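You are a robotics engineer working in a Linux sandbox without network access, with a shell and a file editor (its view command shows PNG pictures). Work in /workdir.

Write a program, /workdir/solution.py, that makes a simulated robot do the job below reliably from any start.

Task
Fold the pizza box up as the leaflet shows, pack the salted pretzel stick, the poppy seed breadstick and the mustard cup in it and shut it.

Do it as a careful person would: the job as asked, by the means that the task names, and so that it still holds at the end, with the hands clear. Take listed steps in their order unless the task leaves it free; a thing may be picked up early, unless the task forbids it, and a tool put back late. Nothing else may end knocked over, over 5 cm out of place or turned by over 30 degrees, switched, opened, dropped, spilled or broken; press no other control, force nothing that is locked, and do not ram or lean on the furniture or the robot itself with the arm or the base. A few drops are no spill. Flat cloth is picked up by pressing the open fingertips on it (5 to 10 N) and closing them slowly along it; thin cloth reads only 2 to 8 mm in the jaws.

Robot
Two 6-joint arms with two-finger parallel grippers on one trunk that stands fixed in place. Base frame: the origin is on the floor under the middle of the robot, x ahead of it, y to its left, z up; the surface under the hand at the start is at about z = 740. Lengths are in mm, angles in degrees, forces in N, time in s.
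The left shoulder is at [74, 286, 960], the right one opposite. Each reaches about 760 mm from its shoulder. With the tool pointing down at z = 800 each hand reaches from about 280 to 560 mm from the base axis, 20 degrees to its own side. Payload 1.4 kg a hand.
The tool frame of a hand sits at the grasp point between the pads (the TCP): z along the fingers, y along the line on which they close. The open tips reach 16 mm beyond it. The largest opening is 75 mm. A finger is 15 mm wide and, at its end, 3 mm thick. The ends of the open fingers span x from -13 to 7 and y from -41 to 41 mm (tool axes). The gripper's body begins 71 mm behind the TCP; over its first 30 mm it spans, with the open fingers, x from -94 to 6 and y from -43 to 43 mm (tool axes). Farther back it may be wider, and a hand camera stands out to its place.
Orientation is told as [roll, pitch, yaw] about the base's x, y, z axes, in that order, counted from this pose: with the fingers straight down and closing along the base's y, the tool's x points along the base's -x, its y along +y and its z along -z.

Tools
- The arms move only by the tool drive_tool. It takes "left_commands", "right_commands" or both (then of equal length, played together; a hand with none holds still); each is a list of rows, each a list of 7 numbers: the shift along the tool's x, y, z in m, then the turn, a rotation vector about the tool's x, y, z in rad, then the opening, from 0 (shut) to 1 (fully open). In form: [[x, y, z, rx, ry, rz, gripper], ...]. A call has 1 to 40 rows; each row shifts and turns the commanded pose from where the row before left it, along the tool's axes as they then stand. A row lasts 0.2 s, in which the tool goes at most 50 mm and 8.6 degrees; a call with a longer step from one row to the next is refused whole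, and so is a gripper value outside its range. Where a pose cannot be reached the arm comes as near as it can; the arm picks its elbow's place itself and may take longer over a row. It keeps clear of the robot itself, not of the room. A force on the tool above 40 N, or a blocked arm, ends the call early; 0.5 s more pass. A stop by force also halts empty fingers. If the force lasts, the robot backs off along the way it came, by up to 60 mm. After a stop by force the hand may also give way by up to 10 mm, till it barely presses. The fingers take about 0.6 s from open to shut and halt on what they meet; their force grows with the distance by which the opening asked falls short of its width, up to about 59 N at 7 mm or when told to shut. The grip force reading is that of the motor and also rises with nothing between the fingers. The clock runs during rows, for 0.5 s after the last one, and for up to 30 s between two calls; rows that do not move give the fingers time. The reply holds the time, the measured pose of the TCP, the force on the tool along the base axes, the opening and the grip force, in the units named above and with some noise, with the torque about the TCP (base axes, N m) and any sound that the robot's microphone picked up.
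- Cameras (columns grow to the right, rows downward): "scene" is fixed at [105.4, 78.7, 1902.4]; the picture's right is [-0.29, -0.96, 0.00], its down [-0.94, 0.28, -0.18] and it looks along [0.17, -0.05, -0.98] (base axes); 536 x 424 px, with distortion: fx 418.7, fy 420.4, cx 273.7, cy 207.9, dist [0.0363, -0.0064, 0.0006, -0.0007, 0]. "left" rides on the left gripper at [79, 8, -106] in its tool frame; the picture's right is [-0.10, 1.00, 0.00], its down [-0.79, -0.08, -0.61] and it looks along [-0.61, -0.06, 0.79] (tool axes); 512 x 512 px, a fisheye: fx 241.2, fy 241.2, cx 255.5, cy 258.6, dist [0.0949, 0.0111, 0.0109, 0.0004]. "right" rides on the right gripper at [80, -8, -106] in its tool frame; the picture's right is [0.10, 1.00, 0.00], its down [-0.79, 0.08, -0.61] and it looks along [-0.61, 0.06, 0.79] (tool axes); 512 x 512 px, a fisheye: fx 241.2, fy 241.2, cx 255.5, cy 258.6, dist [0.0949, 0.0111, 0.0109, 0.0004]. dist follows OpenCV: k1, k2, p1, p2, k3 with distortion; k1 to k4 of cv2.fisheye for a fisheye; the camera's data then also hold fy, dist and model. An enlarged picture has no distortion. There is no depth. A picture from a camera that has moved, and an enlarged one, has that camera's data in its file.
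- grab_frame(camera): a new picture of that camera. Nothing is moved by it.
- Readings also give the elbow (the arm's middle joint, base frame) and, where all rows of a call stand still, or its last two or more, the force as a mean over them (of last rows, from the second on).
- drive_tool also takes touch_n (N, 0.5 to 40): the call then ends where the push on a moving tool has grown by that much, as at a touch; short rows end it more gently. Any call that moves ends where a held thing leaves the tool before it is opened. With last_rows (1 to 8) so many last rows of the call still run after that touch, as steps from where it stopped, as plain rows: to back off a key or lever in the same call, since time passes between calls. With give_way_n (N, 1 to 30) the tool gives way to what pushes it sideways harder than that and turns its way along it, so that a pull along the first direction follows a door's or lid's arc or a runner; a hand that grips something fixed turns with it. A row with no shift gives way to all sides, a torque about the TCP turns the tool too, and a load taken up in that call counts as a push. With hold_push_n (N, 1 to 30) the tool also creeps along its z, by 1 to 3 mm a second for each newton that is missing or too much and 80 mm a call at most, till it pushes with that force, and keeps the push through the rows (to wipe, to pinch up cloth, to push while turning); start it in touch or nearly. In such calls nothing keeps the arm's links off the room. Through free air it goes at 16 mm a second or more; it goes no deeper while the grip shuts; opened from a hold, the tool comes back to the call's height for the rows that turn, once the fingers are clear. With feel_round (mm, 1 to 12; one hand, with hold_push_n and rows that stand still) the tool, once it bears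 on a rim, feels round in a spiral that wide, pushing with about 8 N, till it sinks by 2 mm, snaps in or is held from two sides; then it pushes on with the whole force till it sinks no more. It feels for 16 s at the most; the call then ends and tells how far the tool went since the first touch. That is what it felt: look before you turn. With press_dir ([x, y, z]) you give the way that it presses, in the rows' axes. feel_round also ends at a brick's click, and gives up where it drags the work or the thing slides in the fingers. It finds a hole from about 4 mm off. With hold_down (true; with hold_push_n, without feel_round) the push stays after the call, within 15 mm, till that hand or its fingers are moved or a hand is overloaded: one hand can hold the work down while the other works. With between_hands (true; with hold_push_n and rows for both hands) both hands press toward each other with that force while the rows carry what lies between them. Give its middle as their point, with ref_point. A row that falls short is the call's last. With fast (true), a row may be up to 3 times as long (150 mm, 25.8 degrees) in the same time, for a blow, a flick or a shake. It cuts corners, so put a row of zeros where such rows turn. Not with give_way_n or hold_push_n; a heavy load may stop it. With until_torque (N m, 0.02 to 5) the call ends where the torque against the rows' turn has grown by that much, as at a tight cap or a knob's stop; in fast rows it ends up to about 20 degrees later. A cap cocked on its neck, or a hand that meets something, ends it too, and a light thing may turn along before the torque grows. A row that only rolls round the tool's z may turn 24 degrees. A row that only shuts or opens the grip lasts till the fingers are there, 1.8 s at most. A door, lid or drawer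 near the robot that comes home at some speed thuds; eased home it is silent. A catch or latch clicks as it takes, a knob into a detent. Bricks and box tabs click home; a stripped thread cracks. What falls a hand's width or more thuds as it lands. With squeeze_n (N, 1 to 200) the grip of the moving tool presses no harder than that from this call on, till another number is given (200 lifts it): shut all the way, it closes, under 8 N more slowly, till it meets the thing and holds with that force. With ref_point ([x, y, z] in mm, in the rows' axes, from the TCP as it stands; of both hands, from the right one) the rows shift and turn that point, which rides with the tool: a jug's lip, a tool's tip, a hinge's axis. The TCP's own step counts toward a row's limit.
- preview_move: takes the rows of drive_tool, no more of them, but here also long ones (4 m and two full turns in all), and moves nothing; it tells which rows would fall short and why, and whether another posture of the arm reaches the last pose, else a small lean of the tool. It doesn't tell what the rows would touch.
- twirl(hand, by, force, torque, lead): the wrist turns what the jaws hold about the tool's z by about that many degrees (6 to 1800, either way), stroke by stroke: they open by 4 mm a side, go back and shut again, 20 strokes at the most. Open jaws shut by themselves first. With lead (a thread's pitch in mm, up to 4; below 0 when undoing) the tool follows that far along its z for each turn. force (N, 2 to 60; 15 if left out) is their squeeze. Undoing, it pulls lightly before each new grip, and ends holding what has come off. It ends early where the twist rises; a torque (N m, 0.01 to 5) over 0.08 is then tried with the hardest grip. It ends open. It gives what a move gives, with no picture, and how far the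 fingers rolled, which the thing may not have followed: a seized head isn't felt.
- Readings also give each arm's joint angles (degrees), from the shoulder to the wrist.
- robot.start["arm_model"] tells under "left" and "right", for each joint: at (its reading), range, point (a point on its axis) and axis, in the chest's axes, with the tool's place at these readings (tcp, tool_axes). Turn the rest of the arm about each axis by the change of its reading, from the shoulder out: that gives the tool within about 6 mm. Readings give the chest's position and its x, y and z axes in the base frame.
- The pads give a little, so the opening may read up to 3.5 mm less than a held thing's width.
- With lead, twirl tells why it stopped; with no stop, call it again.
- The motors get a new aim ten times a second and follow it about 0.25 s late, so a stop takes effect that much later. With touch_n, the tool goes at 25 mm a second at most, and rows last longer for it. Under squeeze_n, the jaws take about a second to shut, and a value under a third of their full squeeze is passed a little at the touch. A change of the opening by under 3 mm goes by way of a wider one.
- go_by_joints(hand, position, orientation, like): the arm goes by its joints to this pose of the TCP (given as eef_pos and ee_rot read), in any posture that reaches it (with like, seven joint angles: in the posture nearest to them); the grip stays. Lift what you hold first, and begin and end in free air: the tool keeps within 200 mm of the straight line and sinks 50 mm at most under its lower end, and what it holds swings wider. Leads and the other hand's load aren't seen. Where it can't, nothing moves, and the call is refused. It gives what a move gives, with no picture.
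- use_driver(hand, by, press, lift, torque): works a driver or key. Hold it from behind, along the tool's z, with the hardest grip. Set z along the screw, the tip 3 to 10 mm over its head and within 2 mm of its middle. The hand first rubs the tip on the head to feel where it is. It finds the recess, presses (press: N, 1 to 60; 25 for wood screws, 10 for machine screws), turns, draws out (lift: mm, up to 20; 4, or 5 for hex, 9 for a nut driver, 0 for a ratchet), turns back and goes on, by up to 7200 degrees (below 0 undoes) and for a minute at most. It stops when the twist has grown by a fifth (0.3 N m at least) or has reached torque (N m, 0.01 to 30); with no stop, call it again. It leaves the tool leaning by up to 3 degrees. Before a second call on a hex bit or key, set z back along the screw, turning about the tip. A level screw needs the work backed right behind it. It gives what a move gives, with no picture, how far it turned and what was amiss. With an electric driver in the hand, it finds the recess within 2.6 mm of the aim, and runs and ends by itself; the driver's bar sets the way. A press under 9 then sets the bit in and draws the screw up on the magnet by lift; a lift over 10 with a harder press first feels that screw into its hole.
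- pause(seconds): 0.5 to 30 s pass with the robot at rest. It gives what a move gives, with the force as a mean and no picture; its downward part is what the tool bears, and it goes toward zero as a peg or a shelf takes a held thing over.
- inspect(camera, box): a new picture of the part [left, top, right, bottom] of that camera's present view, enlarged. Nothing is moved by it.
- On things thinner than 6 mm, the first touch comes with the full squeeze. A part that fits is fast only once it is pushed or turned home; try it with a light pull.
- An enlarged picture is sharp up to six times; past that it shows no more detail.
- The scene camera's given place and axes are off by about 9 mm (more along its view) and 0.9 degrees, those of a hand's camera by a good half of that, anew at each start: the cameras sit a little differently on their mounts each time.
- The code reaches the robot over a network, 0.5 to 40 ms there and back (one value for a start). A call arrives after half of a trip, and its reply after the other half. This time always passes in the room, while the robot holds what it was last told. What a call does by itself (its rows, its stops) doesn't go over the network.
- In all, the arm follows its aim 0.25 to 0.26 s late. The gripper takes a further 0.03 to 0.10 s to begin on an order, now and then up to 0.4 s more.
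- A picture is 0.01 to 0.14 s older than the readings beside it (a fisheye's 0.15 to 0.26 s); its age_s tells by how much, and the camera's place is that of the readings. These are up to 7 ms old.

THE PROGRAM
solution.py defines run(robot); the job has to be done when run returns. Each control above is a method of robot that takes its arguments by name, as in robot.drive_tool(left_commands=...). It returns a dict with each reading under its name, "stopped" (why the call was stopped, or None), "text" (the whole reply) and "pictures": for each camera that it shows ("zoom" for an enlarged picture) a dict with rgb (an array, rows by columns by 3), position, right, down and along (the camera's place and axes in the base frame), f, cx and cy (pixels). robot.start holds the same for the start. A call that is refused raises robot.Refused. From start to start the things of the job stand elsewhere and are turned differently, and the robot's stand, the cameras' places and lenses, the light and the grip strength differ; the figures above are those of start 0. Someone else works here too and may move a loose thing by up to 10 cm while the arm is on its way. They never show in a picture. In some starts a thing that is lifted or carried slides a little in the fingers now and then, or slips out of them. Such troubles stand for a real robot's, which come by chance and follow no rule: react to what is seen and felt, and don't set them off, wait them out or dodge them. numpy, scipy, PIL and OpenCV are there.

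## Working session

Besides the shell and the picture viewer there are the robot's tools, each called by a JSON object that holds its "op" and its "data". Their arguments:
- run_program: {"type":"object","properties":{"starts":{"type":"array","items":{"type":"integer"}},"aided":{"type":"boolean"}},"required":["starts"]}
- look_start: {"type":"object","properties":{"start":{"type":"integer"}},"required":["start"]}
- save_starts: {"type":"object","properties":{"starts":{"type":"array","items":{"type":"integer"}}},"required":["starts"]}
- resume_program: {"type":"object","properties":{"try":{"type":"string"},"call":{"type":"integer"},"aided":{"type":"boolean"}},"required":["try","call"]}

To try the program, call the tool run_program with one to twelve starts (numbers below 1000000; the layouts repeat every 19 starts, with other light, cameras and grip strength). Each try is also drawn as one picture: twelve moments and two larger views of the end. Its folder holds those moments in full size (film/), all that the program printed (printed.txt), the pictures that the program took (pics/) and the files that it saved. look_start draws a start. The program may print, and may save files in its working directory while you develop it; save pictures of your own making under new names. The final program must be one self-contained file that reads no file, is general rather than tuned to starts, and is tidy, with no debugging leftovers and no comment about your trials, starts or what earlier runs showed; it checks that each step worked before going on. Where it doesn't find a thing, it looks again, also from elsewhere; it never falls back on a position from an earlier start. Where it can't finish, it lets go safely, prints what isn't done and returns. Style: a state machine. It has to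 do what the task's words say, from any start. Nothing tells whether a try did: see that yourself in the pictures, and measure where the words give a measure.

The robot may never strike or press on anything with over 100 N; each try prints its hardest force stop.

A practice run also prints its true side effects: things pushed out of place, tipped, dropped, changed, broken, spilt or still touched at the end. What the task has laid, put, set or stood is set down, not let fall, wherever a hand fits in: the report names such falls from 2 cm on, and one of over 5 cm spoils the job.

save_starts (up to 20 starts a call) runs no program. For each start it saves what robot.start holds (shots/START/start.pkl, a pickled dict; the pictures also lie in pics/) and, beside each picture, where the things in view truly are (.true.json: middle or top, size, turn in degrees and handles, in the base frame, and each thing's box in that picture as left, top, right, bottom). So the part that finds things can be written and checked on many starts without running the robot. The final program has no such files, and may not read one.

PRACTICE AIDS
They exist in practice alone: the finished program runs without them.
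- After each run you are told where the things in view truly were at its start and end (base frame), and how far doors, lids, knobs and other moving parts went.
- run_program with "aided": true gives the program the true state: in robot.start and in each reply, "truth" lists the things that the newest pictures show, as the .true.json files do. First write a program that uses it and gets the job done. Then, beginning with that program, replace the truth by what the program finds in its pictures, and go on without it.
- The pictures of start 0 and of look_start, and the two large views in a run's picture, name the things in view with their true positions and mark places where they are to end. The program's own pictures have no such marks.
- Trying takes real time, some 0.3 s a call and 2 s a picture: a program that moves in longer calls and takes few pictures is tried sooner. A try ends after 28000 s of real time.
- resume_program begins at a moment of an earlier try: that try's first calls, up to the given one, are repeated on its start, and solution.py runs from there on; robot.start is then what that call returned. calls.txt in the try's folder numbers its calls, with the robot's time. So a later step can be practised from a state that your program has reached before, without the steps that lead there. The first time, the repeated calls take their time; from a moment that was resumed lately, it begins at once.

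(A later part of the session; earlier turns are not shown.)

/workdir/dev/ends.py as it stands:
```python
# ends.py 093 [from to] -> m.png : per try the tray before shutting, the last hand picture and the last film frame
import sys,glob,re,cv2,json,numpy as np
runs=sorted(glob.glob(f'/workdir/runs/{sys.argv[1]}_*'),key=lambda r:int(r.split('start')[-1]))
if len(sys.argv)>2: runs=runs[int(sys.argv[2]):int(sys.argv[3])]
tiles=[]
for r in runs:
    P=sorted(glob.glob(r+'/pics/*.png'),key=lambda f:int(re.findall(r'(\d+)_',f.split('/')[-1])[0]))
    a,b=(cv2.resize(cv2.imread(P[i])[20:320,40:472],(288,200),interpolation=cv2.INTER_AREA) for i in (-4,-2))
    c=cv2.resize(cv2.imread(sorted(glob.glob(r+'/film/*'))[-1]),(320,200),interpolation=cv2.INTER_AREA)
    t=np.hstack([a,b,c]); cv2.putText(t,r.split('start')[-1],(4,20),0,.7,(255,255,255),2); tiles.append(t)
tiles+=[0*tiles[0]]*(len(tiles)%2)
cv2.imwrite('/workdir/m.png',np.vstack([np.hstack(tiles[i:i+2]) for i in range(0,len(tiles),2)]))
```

View /workdir/m.png

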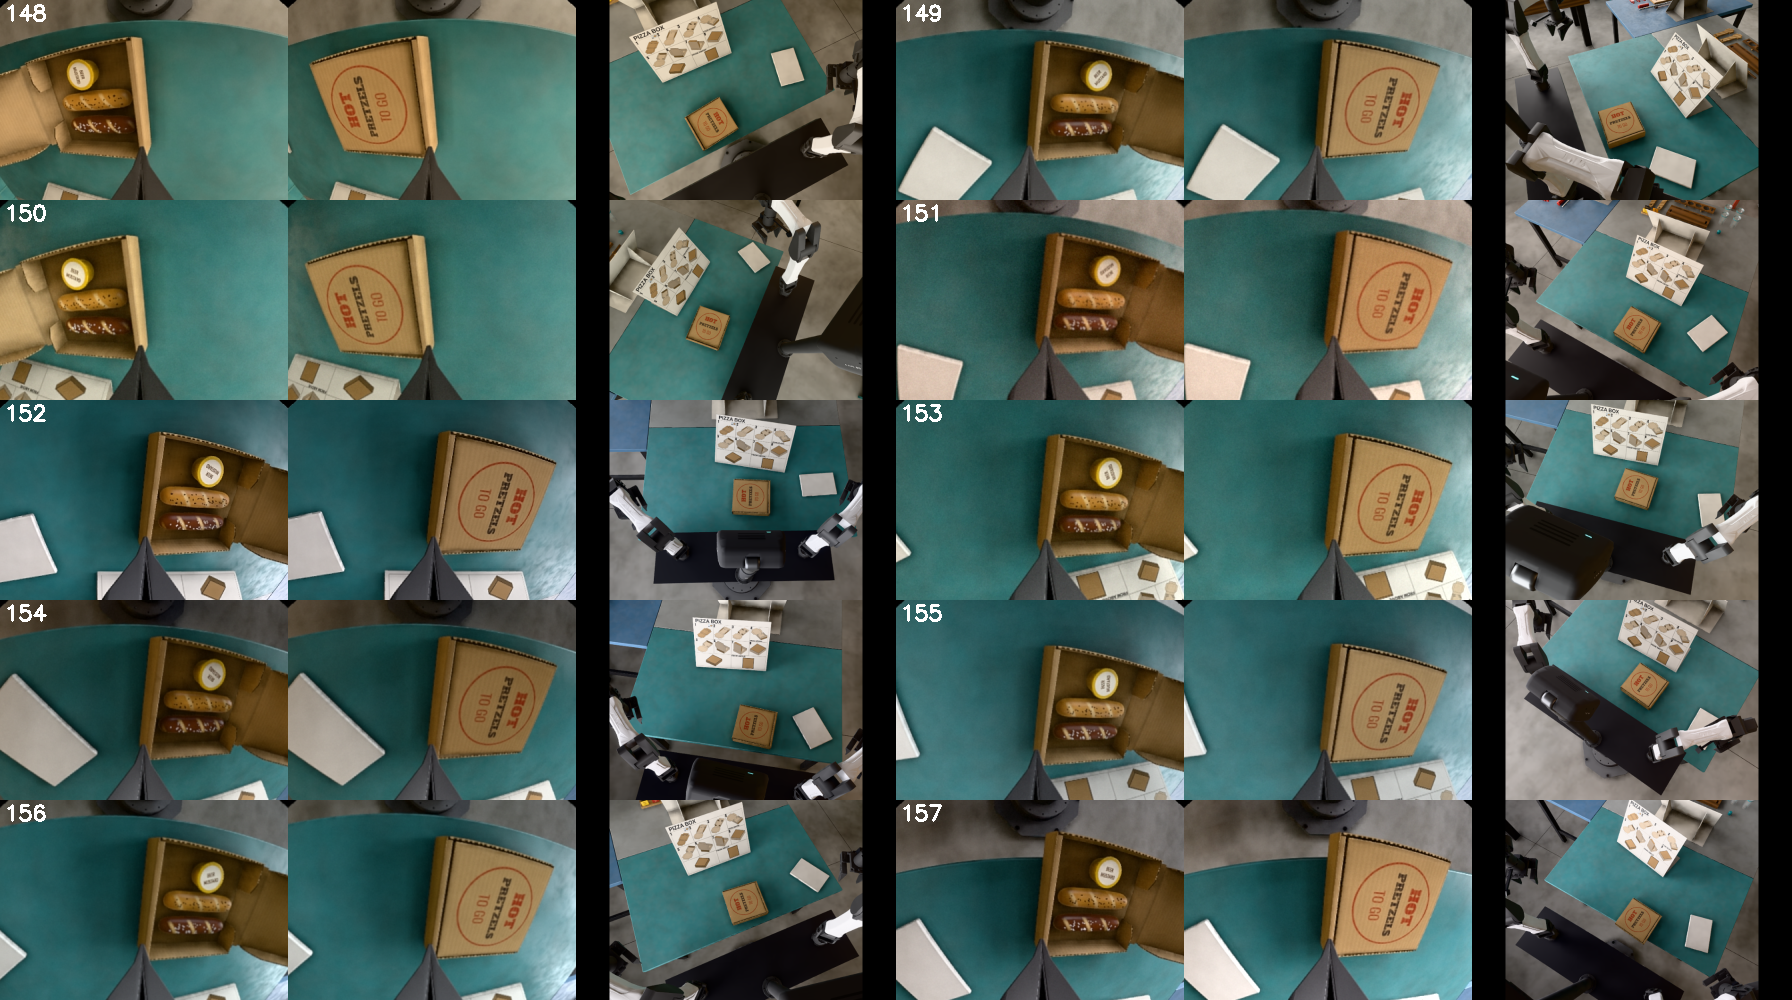

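{"op": "run_program", "data": {"starts": [158,159,160,161,162,163,164,165,166,167]}}

```text
start 158: the program ran to its end; ended at 829 s after 625 calls; force stops 0; side effects: none; picture: runs/132_start158/film.png
truly, at the start (base frame, mm): pizza box middle [475.0, -68.0, 741.0], turned 11.0 degrees; salted pretzel stick middle [445.0, -466.0, 766.0], turned -161.0 degrees; pizza box inside top [475.0, -67.0, 743.0], turned 11.0 degrees; poppy seed breadstick middle [425.0, -399.0, 766.0], turned -166.0 degrees; mustard cup middle [480.0, 383.0, 755.0], turned 0.0 degrees; pizza box left back ear middle [330.0, 32.0, 741.0], turned to 0.0 degrees (shut 90.0, open 0.0); pizza box left lid wing middle [315.0, 157.0, 741.0], turned to 0.0 degrees (shut 90.0, open 0.0); pizza box left side middle [355.0, -93.0, 741.0], turned to 0.0 degrees (shut 90.0, open 0.0); pizza box back wall middle [450.0, 56.0, 741.0], turned to -0.0 degrees (shut 90.0, open 0.0); pizza box lid middle [425.0, 176.0, 741.0], turned to 0.0 degrees (shut 90.0, open 0.0); white serving board middle [435.0, -433.0, 746.0], turned 107.0 degrees; pizza box left front ear middle [381.0, -218.0, 741.0], turned to -0.0 degrees (shut 90.0, open 0.0); pizza box lid flap middle [402.0, 291.0, 741.0], turned to 0.0 degrees (shut 90.0, open 0.0); pizza box right back ear middle [569.0, 80.0, 741.0], turned to 0.0 degrees (shut 90.0, open 0.0); pizza box right lid wing middle [535.0, 202.0, 741.0], turned to 0.0 degrees (shut 90.0, open 0.0); pizza box front wall middle [500.0, -193.0, 741.0], turned to -0.0 degrees (shut 90.0, open 0.0)
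truly, at the end (base frame, mm): pizza box middle [389.0, -62.0, 741.0], turned -5.0 degrees; pizza box inside top [389.0, -60.0, 743.0], turned -5.0 degrees; white serving board middle [435.0, -433.0, 746.0], turned 107.0 degrees; pizza box wall top middle [380.0, -160.0, 793.0], turned to 84.9 degrees (shut 90.0, open 0.0); pizza box front wall middle [380.0, -163.0, 767.0], turned to 89.5 degrees (shut 90.0, open 0.0); pizza box inner wall middle [380.0, -156.0, 768.0], turned to 94.3 degrees (shut 90.0, open 0.0); pizza box lid flap middle [381.0, -152.0, 772.0], turned to 87.4 degrees (shut 90.0, open 0.0)
truly, parts that move: pizza box left back ear turns from 90 (shut) to 0 (open) degrees: 0 at the start, -3.1 to 154.8 on the way, 89.6 at the end; pizza box left lid wing turns from 90 (shut) to 0 (open) degrees: 0 at the start, -0.1 to 149.9 on the way, 88.4 at the end; pizza box left side turns from 90 (shut) to 0 (open) degrees: 0 at the start, 0 to 136 on the way, 89.2 at the end; pizza box back wall turns from 90 (shut) to 0 (open) degrees: -0 at the start, -3.4 to 90.5 on the way, 87.5 at the end; pizza box lid turns from 90 (shut) to 0 (open) degrees: 0 at the start, -2 to 92.3 on the way, 92.3 at the end; pizza box left front ear turns from 90 (shut) to 0 (open) degrees: -0 at the start, -3.1 to 138.9 on the way, 89.6 at the end; pizza box lid flap turns from 90 (shut) to 0 (open) degrees: 0 at the start, -22.4 to 120.2 on the way, 87.4 at the end; pizza box right back ear turns from 90 (shut) to 0 (open) degrees: 0 at the start, -8 to 162.3 on the way, 89.6 at the end

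start 159: the program ran to its end; ended at 823 s after 625 calls; force stops 0; side effects: none; picture: runs/132_start159/film.png
truly, at the start (base frame, mm): pizza box middle [317.0, -1.0, 741.0], turned -177.0 degrees; salted pretzel stick middle [325.0, -539.0, 766.0], turned -107.0 degrees; pizza box inside top [317.0, -3.0, 743.0], turned -177.0 degrees; poppy seed breadstick middle [259.0, -516.0, 766.0], turned -112.0 degrees; mustard cup middle [292.0, 266.0, 755.0], turned 135.0 degrees; pizza box lid middle [329.0, -250.0, 741.0], turned to 0.0 degrees (shut 90.0, open 0.0); pizza box lid flap middle [334.0, -367.0, 741.0], turned to 0.0 degrees (shut 90.0, open 0.0); pizza box right side middle [195.0, -7.0, 741.0], turned to 0.0 degrees (shut 90.0, open 0.0); pizza box right lid wing middle [217.0, -259.0, 741.0], turned to 0.0 degrees (shut 90.0, open 0.0); pizza box back wall middle [323.0, -128.0, 741.0], turned to -0.0 degrees (shut 90.0, open 0.0); pizza box right back ear middle [201.0, -134.0, 741.0], turned to 0.0 degrees (shut 90.0, open 0.0); pizza box left lid wing middle [441.0, -248.0, 741.0], turned to 0.0 degrees (shut 90.0, open 0.0); pizza box front wall middle [311.0, 126.0, 741.0], turned to -0.0 degrees (shut 90.0, open 0.0); pizza box right front ear middle [189.0, 120.0, 741.0], turned to -0.0 degrees (shut 90.0, open 0.0); pizza box left side middle [439.0, 5.0, 741.0], turned to 0.0 degrees (shut 90.0, open 0.0); pizza box wall top middle [309.0, 155.0, 741.0], turned to -0.0 degrees (shut 90.0, open 0.0)
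truly, at the end (base frame, mm): pizza box middle [382.0, 54.0, 741.0], turned -176.0 degrees; pizza box inside top [382.0, 52.0, 743.0], turned -176.0 degrees; white serving board middle [292.0, -527.0, 746.0], turned 161.0 degrees; pizza box wall top middle [375.0, 152.0, 793.0], turned to 87.2 degrees (shut 90.0, open 0.0); pizza box front wall middle [375.0, 155.0, 767.0], turned to 89.4 degrees (shut 90.0, open 0.0)
truly, parts that move: pizza box lid turns from 90 (shut) to 0 (open) degrees: 0 at the start, -2 to 94.3 on the way, 94.3 at the end; pizza box lid flap turns from 90 (shut) to 0 (open) degrees: 0 at the start, -21.1 to 119.5 on the way, 85.4 at the end; pizza box right side turns from 90 (shut) to 0 (open) degrees: 0 at the start, 0 to 135.3 on the way, 89.6 at the end; pizza box right lid wing turns from 90 (shut) to 0 (open) degrees: 0 at the start, -0.5 to 149.2 on the way, 88 at the end; pizza box back wall turns from 90 (shut) to 0 (open) degrees: -0 at the start, -3.4 to 90.5 on the way, 87.6 at the end; pizza box right back ear turns from 90 (shut) to 0 (open) degrees: 0 at the start, -1.9 to 153.6 on the way, 89.5 at the end; pizza box left lid wing turns from 90 (shut) to 0 (open) degrees: 0 at the start, 0 to 151.3 on the way, 88.6 at the end; pizza box front wall turns from 90 (shut) to 0 (open) degrees: -0 at the start, -0 to 91.9 on the way, 89.4 at the end

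start 160: the program ran to its end; ended at 766 s after 597 calls; force stops 0; side effects: none; picture: runs/132_start160/film.png
truly, at the start (base frame, mm): pizza box middle [391.0, -22.0, 741.0], turned 10.0 degrees; salted pretzel stick middle [448.0, -367.0, 766.0], turned -16.0 degrees; pizza box inside top [391.0, -21.0, 743.0], turned 10.0 degrees; poppy seed breadstick middle [426.0, -433.0, 766.0], turned -21.0 degrees; mustard cup middle [556.0, 392.0, 755.0], turned -9.0 degrees; pizza box back wall middle [369.0, 103.0, 741.0], turned to -0.0 degrees (shut 90.0, open 0.0); pizza box left back ear middle [249.0, 81.0, 741.0], turned to 0.0 degrees (shut 90.0, open 0.0); pizza box lid middle [348.0, 223.0, 741.0], turned to 0.0 degrees (shut 90.0, open 0.0); pizza box left lid wing middle [237.0, 207.0, 741.0], turned to 0.0 degrees (shut 90.0, open 0.0); pizza box left side middle [271.0, -44.0, 741.0], turned to 0.0 degrees (shut 90.0, open 0.0); pizza box right back ear middle [490.0, 123.0, 741.0], turned to 0.0 degrees (shut 90.0, open 0.0); pizza box left front ear middle [293.0, -169.0, 741.0], turned to -0.0 degrees (shut 90.0, open 0.0); pizza box right lid wing middle [458.0, 246.0, 741.0], turned to 0.0 degrees (shut 90.0, open 0.0); pizza box right side middle [512.0, -1.0, 741.0], turned to 0.0 degrees (shut 90.0, open 0.0); pizza box inner wall middle [423.0, -204.0, 741.0], turned to 0.0 degrees (shut 90.0, open 0.0); pizza box wall top middle [418.0, -176.0, 741.0], turned to -0.0 degrees (shut 90.0, open 0.0)
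truly, at the end (base frame, mm): pizza box middle [378.0, -61.0, 741.0], turned -5.0 degrees; pizza box inside top [378.0, -59.0, 743.0], turned -5.0 degrees; white serving board middle [437.0, -400.0, 746.0], turned -108.0 degrees; pizza box wall top middle [370.0, -159.0, 793.0], turned to 89.4 degrees (shut 90.0, open 0.0); pizza box front wall middle [370.0, -162.0, 767.0], turned to 89.4 degrees (shut 90.0, open 0.0); pizza box inner wall middle [370.0, -155.0, 767.0], turned to 89.8 degrees (shut 90.0, open 0.0); pizza box lid flap middle [371.0, -150.0, 770.0], turned to 86.9 degrees (shut 90.0, open 0.0)
truly, parts that move: pizza box back wall turns from 90 (shut) to 0 (open) degrees: -0 at the start, -3.4 to 90.5 on the way, 87.5 at the end; pizza box left back ear turns from 90 (shut) to 0 (open) degrees: 0 at the start, -3.8 to 156.4 on the way, 89.4 at the end; pizza box lid turns from 90 (shut) to 0 (open) degrees: 0 at the start, -1.9 to 92.8 on the way, 92.8 at the end; pizza box left lid wing turns from 90 (shut) to 0 (open) degrees: 0 at the start, 0 to 150.4 on the way, 88.2 at the end; pizza box left side turns from 90 (shut) to 0 (open) degrees: 0 at the start, 0 to 136.4 on the way, 89.3 at the end; pizza box right back ear turns from 90 (shut) to 0 (open) degrees: 0 at the start, -8.3 to 162.9 on the way, 89.5 at the end; pizza box left front ear turns from 90 (shut) to 0 (open) degrees: -0 at the start, -3.8 to 141.5 on the way, 89.6 at the end; pizza box right lid wing turns from 90 (shut) to 0 (open) degrees: 0 at the start, -0.6 to 150.7 on the way, 88.1 at the end

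start 161: the program ran to its end; ended at 838 s after 636 calls; force stops 0; side effects: none; picture: runs/132_start161/film.png
truly, at the start (base frame, mm): pizza box middle [359.0, -74.0, 741.0], turned 17.0 degrees; salted pretzel stick middle [396.0, -432.0, 766.0], turned 116.0 degrees; pizza box inside top [358.0, -73.0, 743.0], turned 17.0 degrees; poppy seed breadstick middle [460.0, -403.0, 766.0], turned 111.0 degrees; mustard cup middle [321.0, 397.0, 755.0], turned 51.0 degrees; pizza box back wall middle [321.0, 47.0, 741.0], turned to -0.0 degrees (shut 90.0, open 0.0); pizza box left back ear middle [205.0, 11.0, 741.0], turned to 0.0 degrees (shut 90.0, open 0.0); pizza box inner wall middle [414.0, -250.0, 741.0], turned to 0.0 degrees (shut 90.0, open 0.0); white serving board middle [428.0, -417.0, 746.0], turned 24.0 degrees; pizza box left front ear middle [280.0, -232.0, 741.0], turned to -0.0 degrees (shut 90.0, open 0.0); pizza box wall top middle [405.0, -223.0, 741.0], turned to -0.0 degrees (shut 90.0, open 0.0); pizza box left side middle [242.0, -110.0, 741.0], turned to 0.0 degrees (shut 90.0, open 0.0); pizza box lid middle [285.0, 164.0, 741.0], turned to 0.0 degrees (shut 90.0, open 0.0); pizza box front wall middle [397.0, -196.0, 741.0], turned to -0.0 degrees (shut 90.0, open 0.0); pizza box left lid wing middle [177.0, 134.0, 741.0], turned to 0.0 degrees (shut 90.0, open 0.0); pizza box right back ear middle [438.0, 83.0, 741.0], turned to 0.0 degrees (shut 90.0, open 0.0)
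truly, at the end (base frame, mm): pizza box middle [382.0, -60.0, 741.0], turned -5.0 degrees; pizza box inside top [382.0, -58.0, 743.0], turned -5.0 degrees; white serving board middle [428.0, -417.0, 746.0], turned 24.0 degrees; pizza box wall top middle [374.0, -158.0, 793.0], turned to 85.3 degrees (shut 90.0, open 0.0); pizza box left front ear middle [307.0, -153.0, 767.0], turned to 89.6 degrees (shut 90.0, open 0.0); pizza box front wall middle [374.0, -161.0, 767.0], turned to 89.5 degrees (shut 90.0, open 0.0); pizza box inner wall middle [374.0, -154.0, 768.0], turned to 93.8 degrees (shut 90.0, open 0.0)
truly, parts that move: pizza box back wall turns from 90 (shut) to 0 (open) degrees: -0 at the start, -3.4 to 90.5 on the way, 87.6 at the end; pizza box left back ear turns from 90 (shut) to 0 (open) degrees: 0 at the start, -2.7 to 154.3 on the way, 89.5 at the end; pizza box inner wall turns from 90 (shut) to 0 (open) degrees: 0 at the start, 0 to 109.9 on the way, 93.8 at the end; pizza box left front ear turns from 90 (shut) to 0 (open) degrees: -0 at the start, -2.8 to 138 on the way, 89.6 at the end; pizza box wall top turns from 90 (shut) to 0 (open) degrees: -0 at the start, -0 to 94.2 on the way, 85.3 at the end; pizza box left side turns from 90 (shut) to 0 (open) degrees: 0 at the start, 0 to 135.8 on the way, 89.6 at the end; pizza box lid turns from 90 (shut) to 0 (open) degrees: 0 at the start, -2 to 94.3 on the way, 94.3 at the end; pizza box front wall turns from 90 (shut) to 0 (open) degrees: -0 at the start, -0 to 93.2 on the way, 89.5 at the end

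start 162: the program ran to its end; ended at 787 s after 599 calls; force stops 0; side effects: none; picture: runs/132_start162/film.png
truly, at the start (base frame, mm): pizza box middle [449.0, -63.0, 741.0], turned -14.0 degrees; salted pretzel stick middle [525.0, -443.0, 766.0], turned 113.0 degrees; pizza box inside top [449.0, -61.0, 743.0], turned -14.0 degrees; poppy seed breadstick middle [590.0, -417.0, 766.0], turned 108.0 degrees; mustard cup middle [461.0, 394.0, 755.0], turned -53.0 degrees; pizza box left back ear middle [361.0, 90.0, 741.0], turned to 0.0 degrees (shut 90.0, open 0.0); pizza box left side middle [330.0, -33.0, 741.0], turned to 0.0 degrees (shut 90.0, open 0.0); pizza box left front ear middle [300.0, -157.0, 741.0], turned to -0.0 degrees (shut 90.0, open 0.0); pizza box left lid wing middle [402.0, 209.0, 741.0], turned to 0.0 degrees (shut 90.0, open 0.0); pizza box back wall middle [480.0, 60.0, 741.0], turned to -0.0 degrees (shut 90.0, open 0.0); pizza box lid middle [510.0, 179.0, 741.0], turned to 0.0 degrees (shut 90.0, open 0.0); pizza box front wall middle [418.0, -186.0, 741.0], turned to -0.0 degrees (shut 90.0, open 0.0); pizza box wall top middle [411.0, -214.0, 741.0], turned to -0.0 degrees (shut 90.0, open 0.0); pizza box inner wall middle [404.0, -242.0, 741.0], turned to 0.0 degrees (shut 90.0, open 0.0); pizza box right back ear middle [598.0, 30.0, 741.0], turned to 0.0 degrees (shut 90.0, open 0.0); pizza box right side middle [567.0, -93.0, 741.0], turned to 0.0 degrees (shut 90.0, open 0.0)
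truly, at the end (base frame, mm): pizza box middle [382.0, -65.0, 741.0], turned -5.0 degrees; pizza box inside top [382.0, -63.0, 743.0], turned -5.0 degrees; pizza box wall top middle [373.0, -163.0, 793.0], turned to 88.2 degrees (shut 90.0, open 0.0); pizza box front wall middle [372.0, -166.0, 767.0], turned to 89.4 degrees (shut 90.0, open 0.0); white serving board middle [557.0, -430.0, 746.0], turned 21.0 degrees; pizza box inner wall middle [373.0, -159.0, 768.0], turned to 91.0 degrees (shut 90.0, open 0.0)
truly, parts that move: pizza box left back ear turns from 90 (shut) to 0 (open) degrees: 0 at the start, -2.7 to 155 on the way, 89.5 at the end; pizza box left side turns from 90 (shut) to 0 (open) degrees: 0 at the start, 0 to 135.8 on the way, 89.6 at the end; pizza box left front ear turns from 90 (shut) to 0 (open) degrees: -0 at the start, -2.7 to 141.1 on the way, 89.6 at the end; pizza box left lid wing turns from 90 (shut) to 0 (open) degrees: 0 at the start, 0 to 149.6 on the way, 88.2 at the end; pizza box back wall turns from 90 (shut) to 0 (open) degrees: -0 at the start, -3.5 to 90.5 on the way, 87.6 at the end; pizza box lid turns from 90 (shut) to 0 (open) degrees: 0 at the start, -1.9 to 94.4 on the way, 94.3 at the end; pizza box front wall turns from 90 (shut) to 0 (open) degrees: -0 at the start, -0 to 92.6 on the way, 89.4 at the end; pizza box wall top turns from 90 (shut) to 0 (open) degrees: -0 at the start, -0 to 94.7 on the way, 88.2 at the end

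start 163: the program ran to its end; ended at 835 s after 642 calls; force stops 0; side effects: none; picture: runs/132_start163/film.png
truly, at the start (base frame, mm): pizza box middle [409.0, 7.0, 741.0], turned 16.0 degrees; salted pretzel stick middle [393.0, -417.0, 766.0], turned 133.0 degrees; pizza box inside top [408.0, 8.0, 743.0], turned 16.0 degrees; poppy seed breadstick middle [446.0, -371.0, 766.0], turned 128.0 degrees; mustard cup middle [575.0, 519.0, 755.0], turned 124.0 degrees; pizza box left back ear middle [256.0, 94.0, 741.0], turned to 0.0 degrees (shut 90.0, open 0.0); pizza box left front ear middle [327.0, -150.0, 741.0], turned to -0.0 degrees (shut 90.0, open 0.0); pizza box back wall middle [373.0, 129.0, 741.0], turned to -0.0 degrees (shut 90.0, open 0.0); pizza box left side middle [292.0, -28.0, 741.0], turned to 0.0 degrees (shut 90.0, open 0.0); pizza box left lid wing middle [231.0, 218.0, 741.0], turned to 0.0 degrees (shut 90.0, open 0.0); pizza box front wall middle [445.0, -116.0, 741.0], turned to -0.0 degrees (shut 90.0, open 0.0); pizza box wall top middle [453.0, -143.0, 741.0], turned to -0.0 degrees (shut 90.0, open 0.0); pizza box inner wall middle [461.0, -171.0, 741.0], turned to 0.0 degrees (shut 90.0, open 0.0); pizza box lid middle [339.0, 246.0, 741.0], turned to 0.0 degrees (shut 90.0, open 0.0); pizza box right back ear middle [491.0, 162.0, 741.0], turned to 0.0 degrees (shut 90.0, open 0.0); pizza box right side middle [526.0, 41.0, 741.0], turned to 0.0 degrees (shut 90.0, open 0.0)
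truly, at the end (base frame, mm): pizza box middle [374.0, -71.0, 741.0], turned -7.0 degrees; pizza box inside top [374.0, -69.0, 743.0], turned -7.0 degrees; white serving board middle [420.0, -394.0, 746.0], turned 41.0 degrees; pizza box wall top middle [362.0, -169.0, 793.0], turned to 90.2 degrees (shut 90.0, open 0.0); pizza box front wall middle [362.0, -172.0, 767.0], turned to 89.4 degrees (shut 90.0, open 0.0); pizza box inner wall middle [363.0, -165.0, 767.0], turned to 89.0 degrees (shut 90.0, open 0.0); pizza box lid flap middle [363.0, -161.0, 769.0], turned to 86.7 degrees (shut 90.0, open 0.0)
truly, parts that move: pizza box left back ear turns from 90 (shut) to 0 (open) degrees: 0 at the start, -4 to 158.5 on the way, 89.4 at the end; pizza box left front ear turns from 90 (shut) to 0 (open) degrees: -0 at the start, -4 to 138.1 on the way, 89.6 at the end; pizza box back wall turns from 90 (shut) to 0 (open) degrees: -0 at the start, -3.5 to 90.6 on the way, 87.5 at the end; pizza box left side turns from 90 (shut) to 0 (open) degrees: 0 at the start, 0 to 136.5 on the way, 89.4 at the end; pizza box left lid wing turns from 90 (shut) to 0 (open) degrees: 0 at the start, -0.2 to 149.6 on the way, 88.2 at the end; pizza box front wall turns from 90 (shut) to 0 (open) degrees: -0 at the start, -0 to 92.4 on the way, 89.4 at the end; pizza box wall top turns from 90 (shut) to 0 (open) degrees: -0 at the start, -0 to 97.6 on the way, 90.2 at the end; pizza box inner wall turns from 90 (shut) to 0 (open) degrees: 0 at the start, 0 to 109 on the way, 89 at the end

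start 164: the program ran to its end; ended at 792 s after 603 calls; force stops 0; side effects: none; picture: runs/132_start164/film.png
truly, at the start (base frame, mm): pizza box middle [417.0, -61.0, 741.0], turned 6.0 degrees; salted pretzel stick middle [316.0, -386.0, 766.0], turned 55.0 degrees; pizza box inside top [417.0, -59.0, 743.0], turned 6.0 degrees; poppy seed breadstick middle [372.0, -429.0, 766.0], turned 50.0 degrees; mustard cup middle [230.0, 421.0, 755.0], turned 170.0 degrees; pizza box left back ear middle [283.0, 53.0, 741.0], turned to 0.0 degrees (shut 90.0, open 0.0); pizza box inner wall middle [436.0, -245.0, 741.0], turned to 0.0 degrees (shut 90.0, open 0.0); pizza box wall top middle [433.0, -217.0, 741.0], turned to -0.0 degrees (shut 90.0, open 0.0); pizza box left front ear middle [309.0, -200.0, 741.0], turned to -0.0 degrees (shut 90.0, open 0.0); white serving board middle [344.0, -408.0, 746.0], turned -37.0 degrees; pizza box front wall middle [430.0, -188.0, 741.0], turned to -0.0 degrees (shut 90.0, open 0.0); pizza box left side middle [296.0, -73.0, 741.0], turned to 0.0 degrees (shut 90.0, open 0.0); pizza box left lid wing middle [281.0, 179.0, 741.0], turned to 0.0 degrees (shut 90.0, open 0.0); pizza box back wall middle [405.0, 66.0, 741.0], turned to -0.0 degrees (shut 90.0, open 0.0); pizza box lid middle [393.0, 187.0, 741.0], turned to 0.0 degrees (shut 90.0, open 0.0); pizza box right front ear middle [551.0, -176.0, 741.0], turned to -0.0 degrees (shut 90.0, open 0.0)
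truly, at the end (base frame, mm): pizza box middle [383.0, -61.0, 741.0], turned -5.0 degrees; pizza box inside top [383.0, -59.0, 743.0], turned -5.0 degrees; white serving board middle [344.0, -408.0, 746.0], turned -37.0 degrees; pizza box wall top middle [375.0, -159.0, 793.0], turned to 81.0 degrees (shut 90.0, open 0.0); pizza box front wall middle [374.0, -162.0, 767.0], turned to 89.5 degrees (shut 90.0, open 0.0); pizza box inner wall middle [375.0, -155.0, 768.0], turned to 98.1 degrees (shut 90.0, open 0.0)
truly, parts that move: pizza box left back ear turns from 90 (shut) to 0 (open) degrees: 0 at the start, -3 to 154.2 on the way, 89.6 at the end; pizza box inner wall turns from 90 (shut) to 0 (open) degrees: 0 at the start, 0 to 110.6 on the way, 98.1 at the end; pizza box wall top turns from 90 (shut) to 0 (open) degrees: -0 at the start, -0 to 94.7 on the way, 81 at the end; pizza box left front ear turns from 90 (shut) to 0 (open) degrees: -0 at the start, -3 to 139.9 on the way, 89.6 at the end; pizza box front wall turns from 90 (shut) to 0 (open) degrees: -0 at the start, -0 to 92.9 on the way, 89.5 at the end; pizza box left side turns from 90 (shut) to 0 (open) degrees: 0 at the start, 0 to 136 on the way, 89.6 at the end; pizza box left lid wing turns from 90 (shut) to 0 (open) degrees: 0 at the start, 0 to 150 on the way, 88.5 at the end; pizza box back wall turns from 90 (shut) to 0 (open) degrees: -0 at the start, -3.4 to 90.5 on the way, 87.6 at the end

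start 165: the program ran to its end; ended at 820 s after 635 calls; force stops 0; side effects: none; picture: runs/132_start165/film.png
truly, at the start (base frame, mm): pizza box middle [492.0, -154.0, 741.0], turned -2.0 degrees; salted pretzel stick middle [476.0, -442.0, 766.0], turned 28.0 degrees; pizza box inside top [492.0, -153.0, 743.0], turned -2.0 degrees; poppy seed breadstick middle [507.0, -505.0, 766.0], turned 23.0 degrees; mustard cup middle [591.0, 375.0, 755.0], turned 114.0 degrees; pizza box left back ear middle [374.0, -24.0, 741.0], turned to 0.0 degrees (shut 90.0, open 0.0); pizza box left lid wing middle [388.0, 102.0, 741.0], turned to 0.0 degrees (shut 90.0, open 0.0); pizza box left side middle [370.0, -150.0, 741.0], turned to 0.0 degrees (shut 90.0, open 0.0); pizza box back wall middle [496.0, -27.0, 741.0], turned to -0.0 degrees (shut 90.0, open 0.0); pizza box lid middle [500.0, 95.0, 741.0], turned to 0.0 degrees (shut 90.0, open 0.0); pizza box lid flap middle [504.0, 212.0, 741.0], turned to 0.0 degrees (shut 90.0, open 0.0); pizza box left front ear middle [366.0, -278.0, 741.0], turned to -0.0 degrees (shut 90.0, open 0.0); white serving board middle [492.0, -474.0, 746.0], turned -64.0 degrees; pizza box right back ear middle [618.0, -31.0, 741.0], turned to 0.0 degrees (shut 90.0, open 0.0); pizza box right lid wing middle [612.0, 95.0, 741.0], turned to 0.0 degrees (shut 90.0, open 0.0); pizza box front wall middle [488.0, -281.0, 741.0], turned to -0.0 degrees (shut 90.0, open 0.0)
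truly, at the end (base frame, mm): pizza box middle [376.0, -55.0, 741.0], turned -5.0 degrees; pizza box inside top [376.0, -53.0, 743.0], turned -5.0 degrees; white serving board middle [491.0, -474.0, 746.0], turned -64.0 degrees; pizza box wall top middle [368.0, -153.0, 793.0], turned to 89.2 degrees (shut 90.0, open 0.0); pizza box front wall middle [368.0, -156.0, 767.0], turned to 89.4 degrees (shut 90.0, open 0.0); pizza box inner wall middle [368.0, -149.0, 768.0], turned to 90.0 degrees (shut 90.0, open 0.0); pizza box lid flap middle [369.0, -145.0, 772.0], turned to 87.3 degrees (shut 90.0, open 0.0)
truly, parts that move: pizza box left back ear turns from 90 (shut) to 0 (open) degrees: 0 at the start, -2.6 to 157 on the way, 89.5 at the end; pizza box left lid wing turns from 90 (shut) to 0 (open) degrees: 0 at the start, -0.1 to 150.5 on the way, 88.2 at the end; pizza box left side turns from 90 (shut) to 0 (open) degrees: 0 at the start, 0 to 135.7 on the way, 89.2 at the end; pizza box back wall turns from 90 (shut) to 0 (open) degrees: -0 at the start, -3.4 to 90.5 on the way, 87.5 at the end; pizza box lid turns from 90 (shut) to 0 (open) degrees: 0 at the start, -2 to 92.3 on the way, 92.3 at the end; pizza box lid flap turns from 90 (shut) to 0 (open) degrees: 0 at the start, -21.9 to 119.3 on the way, 87.3 at the end; pizza box left front ear turns from 90 (shut) to 0 (open) degrees: -0 at the start, -2.6 to 139.6 on the way, 89.6 at the end; pizza box right back ear turns from 90 (shut) to 0 (open) degrees: 0 at the start, -7.3 to 160.9 on the way, 89.5 at the end

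start 166: the program ran to its end; ended at 831 s after 695 calls; force stops 0; side effects: none; picture: runs/132_start166/film.png
truly, at the start (base frame, mm): pizza box middle [302.0, -114.0, 741.0], turned -3.0 degrees; salted pretzel stick middle [287.0, -486.0, 766.0], turned 143.0 degrees; pizza box inside top [302.0, -113.0, 743.0], turned -3.0 degrees; poppy seed breadstick middle [332.0, -432.0, 766.0], turned 138.0 degrees; mustard cup middle [400.0, 386.0, 755.0], turned -14.0 degrees; pizza box back wall middle [307.0, 13.0, 741.0], turned to -0.0 degrees (shut 90.0, open 0.0); pizza box left back ear middle [186.0, 18.0, 741.0], turned to 0.0 degrees (shut 90.0, open 0.0); pizza box lid middle [313.0, 135.0, 741.0], turned to 0.0 degrees (shut 90.0, open 0.0); pizza box right back ear middle [429.0, 7.0, 741.0], turned to 0.0 degrees (shut 90.0, open 0.0); pizza box left lid wing middle [201.0, 143.0, 741.0], turned to 0.0 degrees (shut 90.0, open 0.0); pizza box left side middle [180.0, -109.0, 741.0], turned to 0.0 degrees (shut 90.0, open 0.0); pizza box wall top middle [295.0, -270.0, 741.0], turned to -0.0 degrees (shut 90.0, open 0.0); pizza box right lid wing middle [425.0, 133.0, 741.0], turned to 0.0 degrees (shut 90.0, open 0.0); pizza box front wall middle [296.0, -241.0, 741.0], turned to -0.0 degrees (shut 90.0, open 0.0); pizza box inner wall middle [293.0, -299.0, 741.0], turned to 0.0 degrees (shut 90.0, open 0.0); pizza box right side middle [424.0, -120.0, 741.0], turned to 0.0 degrees (shut 90.0, open 0.0)
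truly, at the end (base frame, mm): pizza box middle [379.0, -63.0, 741.0], turned -5.0 degrees; pizza box inside top [379.0, -61.0, 743.0], turned -5.0 degrees; white serving board middle [309.0, -459.0, 746.0], turned 51.0 degrees; pizza box wall top middle [371.0, -161.0, 793.0], turned to 84.8 degrees (shut 90.0, open 0.0); pizza box front wall middle [370.0, -164.0, 767.0], turned to 89.5 degrees (shut 90.0, open 0.0); pizza box inner wall middle [371.0, -157.0, 768.0], turned to 94.4 degrees (shut 90.0, open 0.0); pizza box lid flap middle [371.0, -153.0, 769.0], turned to 86.6 degrees (shut 90.0, open 0.0)
truly, parts that move: pizza box back wall turns from 90 (shut) to 0 (open) degrees: -0 at the start, -3.5 to 90.7 on the way, 87.6 at the end; pizza box left back ear turns from 90 (shut) to 0 (open) degrees: 0 at the start, -0.7 to 160.7 on the way, 89.6 at the end; pizza box lid turns from 90 (shut) to 0 (open) degrees: 0 at the start, -2 to 93.1 on the way, 93.1 at the end; pizza box right back ear turns from 90 (shut) to 0 (open) degrees: 0 at the start, -7.8 to 165.1 on the way, 89.6 at the end; pizza box left lid wing turns from 90 (shut) to 0 (open) degrees: 0 at the start, -0.1 to 149.2 on the way, 88 at the end; pizza box left side turns from 90 (shut) to 0 (open) degrees: 0 at the start, 0 to 134.6 on the way, 89.4 at the end; pizza box wall top turns from 90 (shut) to 0 (open) degrees: -0 at the start, -0 to 96.7 on the way, 84.8 at the end; pizza box right lid wing turns from 90 (shut) to 0 (open) degrees: 0 at the start, -0.6 to 149.2 on the way, 88.1 at the end

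start 167: the program ran to its end; ended at 791 s after 605 calls; force stops 0; side effects: none; picture: runs/132_start167/film.png
truly, at the start (base frame, mm): pizza box middle [506.0, 108.0, 741.0], turned 180.0 degrees; salted pretzel stick middle [477.0, -492.0, 766.0], turned 171.0 degrees; pizza box inside top [506.0, 106.0, 743.0], turned 180.0 degrees; poppy seed breadstick middle [491.0, -424.0, 766.0], turned 166.0 degrees; mustard cup middle [382.0, 333.0, 755.0], turned -12.0 degrees; pizza box right lid wing middle [393.0, -144.0, 741.0], turned to 0.0 degrees (shut 90.0, open 0.0); pizza box lid flap middle [505.0, -259.0, 741.0], turned to 0.0 degrees (shut 90.0, open 0.0); pizza box lid middle [505.0, -141.0, 741.0], turned to 0.0 degrees (shut 90.0, open 0.0); pizza box right back ear middle [384.0, -18.0, 741.0], turned to 0.0 degrees (shut 90.0, open 0.0); pizza box right side middle [384.0, 108.0, 741.0], turned to 0.0 degrees (shut 90.0, open 0.0); pizza box back wall middle [506.0, -19.0, 741.0], turned to -0.0 degrees (shut 90.0, open 0.0); pizza box right front ear middle [384.0, 236.0, 741.0], turned to -0.0 degrees (shut 90.0, open 0.0); white serving board middle [484.0, -458.0, 746.0], turned 79.0 degrees; pizza box left lid wing middle [618.0, -145.0, 741.0], turned to 0.0 degrees (shut 90.0, open 0.0); pizza box left back ear middle [628.0, -19.0, 741.0], turned to 0.0 degrees (shut 90.0, open 0.0); pizza box front wall middle [506.0, 235.0, 741.0], turned to -0.0 degrees (shut 90.0, open 0.0)
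truly, at the end (base frame, mm): pizza box inside top [382.0, 62.0, 743.0], turned -174.0 degrees; white serving board middle [484.0, -458.0, 746.0], turned 79.0 degrees; pizza box wall top middle [373.0, 162.0, 793.0], turned to 89.2 degrees (shut 90.0, open 0.0); pizza box front wall middle [372.0, 165.0, 767.0], turned to 89.4 degrees (shut 90.0, open 0.0); pizza box inner wall middle [373.0, 158.0, 768.0], turned to 90.0 degrees (shut 90.0, open 0.0); pizza box lid flap middle [373.0, 153.0, 765.0], turned to 85.4 degrees (shut 90.0, open 0.0)
truly, parts that move: pizza box right lid wing turns from 90 (shut) to 0 (open) degrees: 0 at the start, -0.4 to 149.2 on the way, 88 at the end; pizza box lid flap turns from 90 (shut) to 0 (open) degrees: 0 at the start, -22.2 to 119.6 on the way, 85.4 at the end; pizza box lid turns from 90 (shut) to 0 (open) degrees: 0 at the start, -2 to 94.4 on the way, 94.3 at the end; pizza box right back ear turns from 90 (shut) to 0 (open) degrees: 0 at the start, -3 to 158.3 on the way, 89.5 at the end; pizza box right side turns from 90 (shut) to 0 (open) degrees: 0 at the start, 0 to 136 on the way, 89.6 at the end; pizza box back wall turns from 90 (shut) to 0 (open) degrees: -0 at the start, -3.3 to 90.6 on the way, 87.6 at the end; pizza box right front ear turns from 90 (shut) to 0 (open) degrees: -0 at the start, -3.1 to 139.6 on the way, 89.6 at the end; pizza box left lid wing turns from 90 (shut) to 0 (open) degrees: 0 at the start, -0.4 to 149.8 on the way, 88.2 at the end
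```

```bash
cd /workdir && for d in runs/131_* runs/132_*; do echo "$d: $(tail -n 3 $d/printed.txt | tr '\n' '|')"; done; python3 dev/ends.py 132; head -5 runs/132_start166/calls.txt; ls runs/132_start166; ls runs/132_start166/pics | wc -l
```

```text
runs/131_start148: 
runs/131_start149: 
runs/131_start150: 
runs/131_start151: 
runs/131_start152: 
runs/131_start153: 
runs/131_start154: 
runs/131_start155: 
runs/131_start156: 
runs/131_start157: 
runs/132_start158: 
runs/132_start159: 
runs/132_start160: 
runs/132_start161: 
runs/132_start162: 
runs/132_start163: 
runs/132_start164: 
runs/132_start165: 
runs/132_start166: 
runs/132_start167: 
1 0.1 s preview_move
2 4.8 s drive_tool
3 4.8 s grab_frame
4 6.6 s grab_frame
5 8.2 s grab_frame
calls.txt
film
film.png
pics
printed.txt
solution.py
202
```

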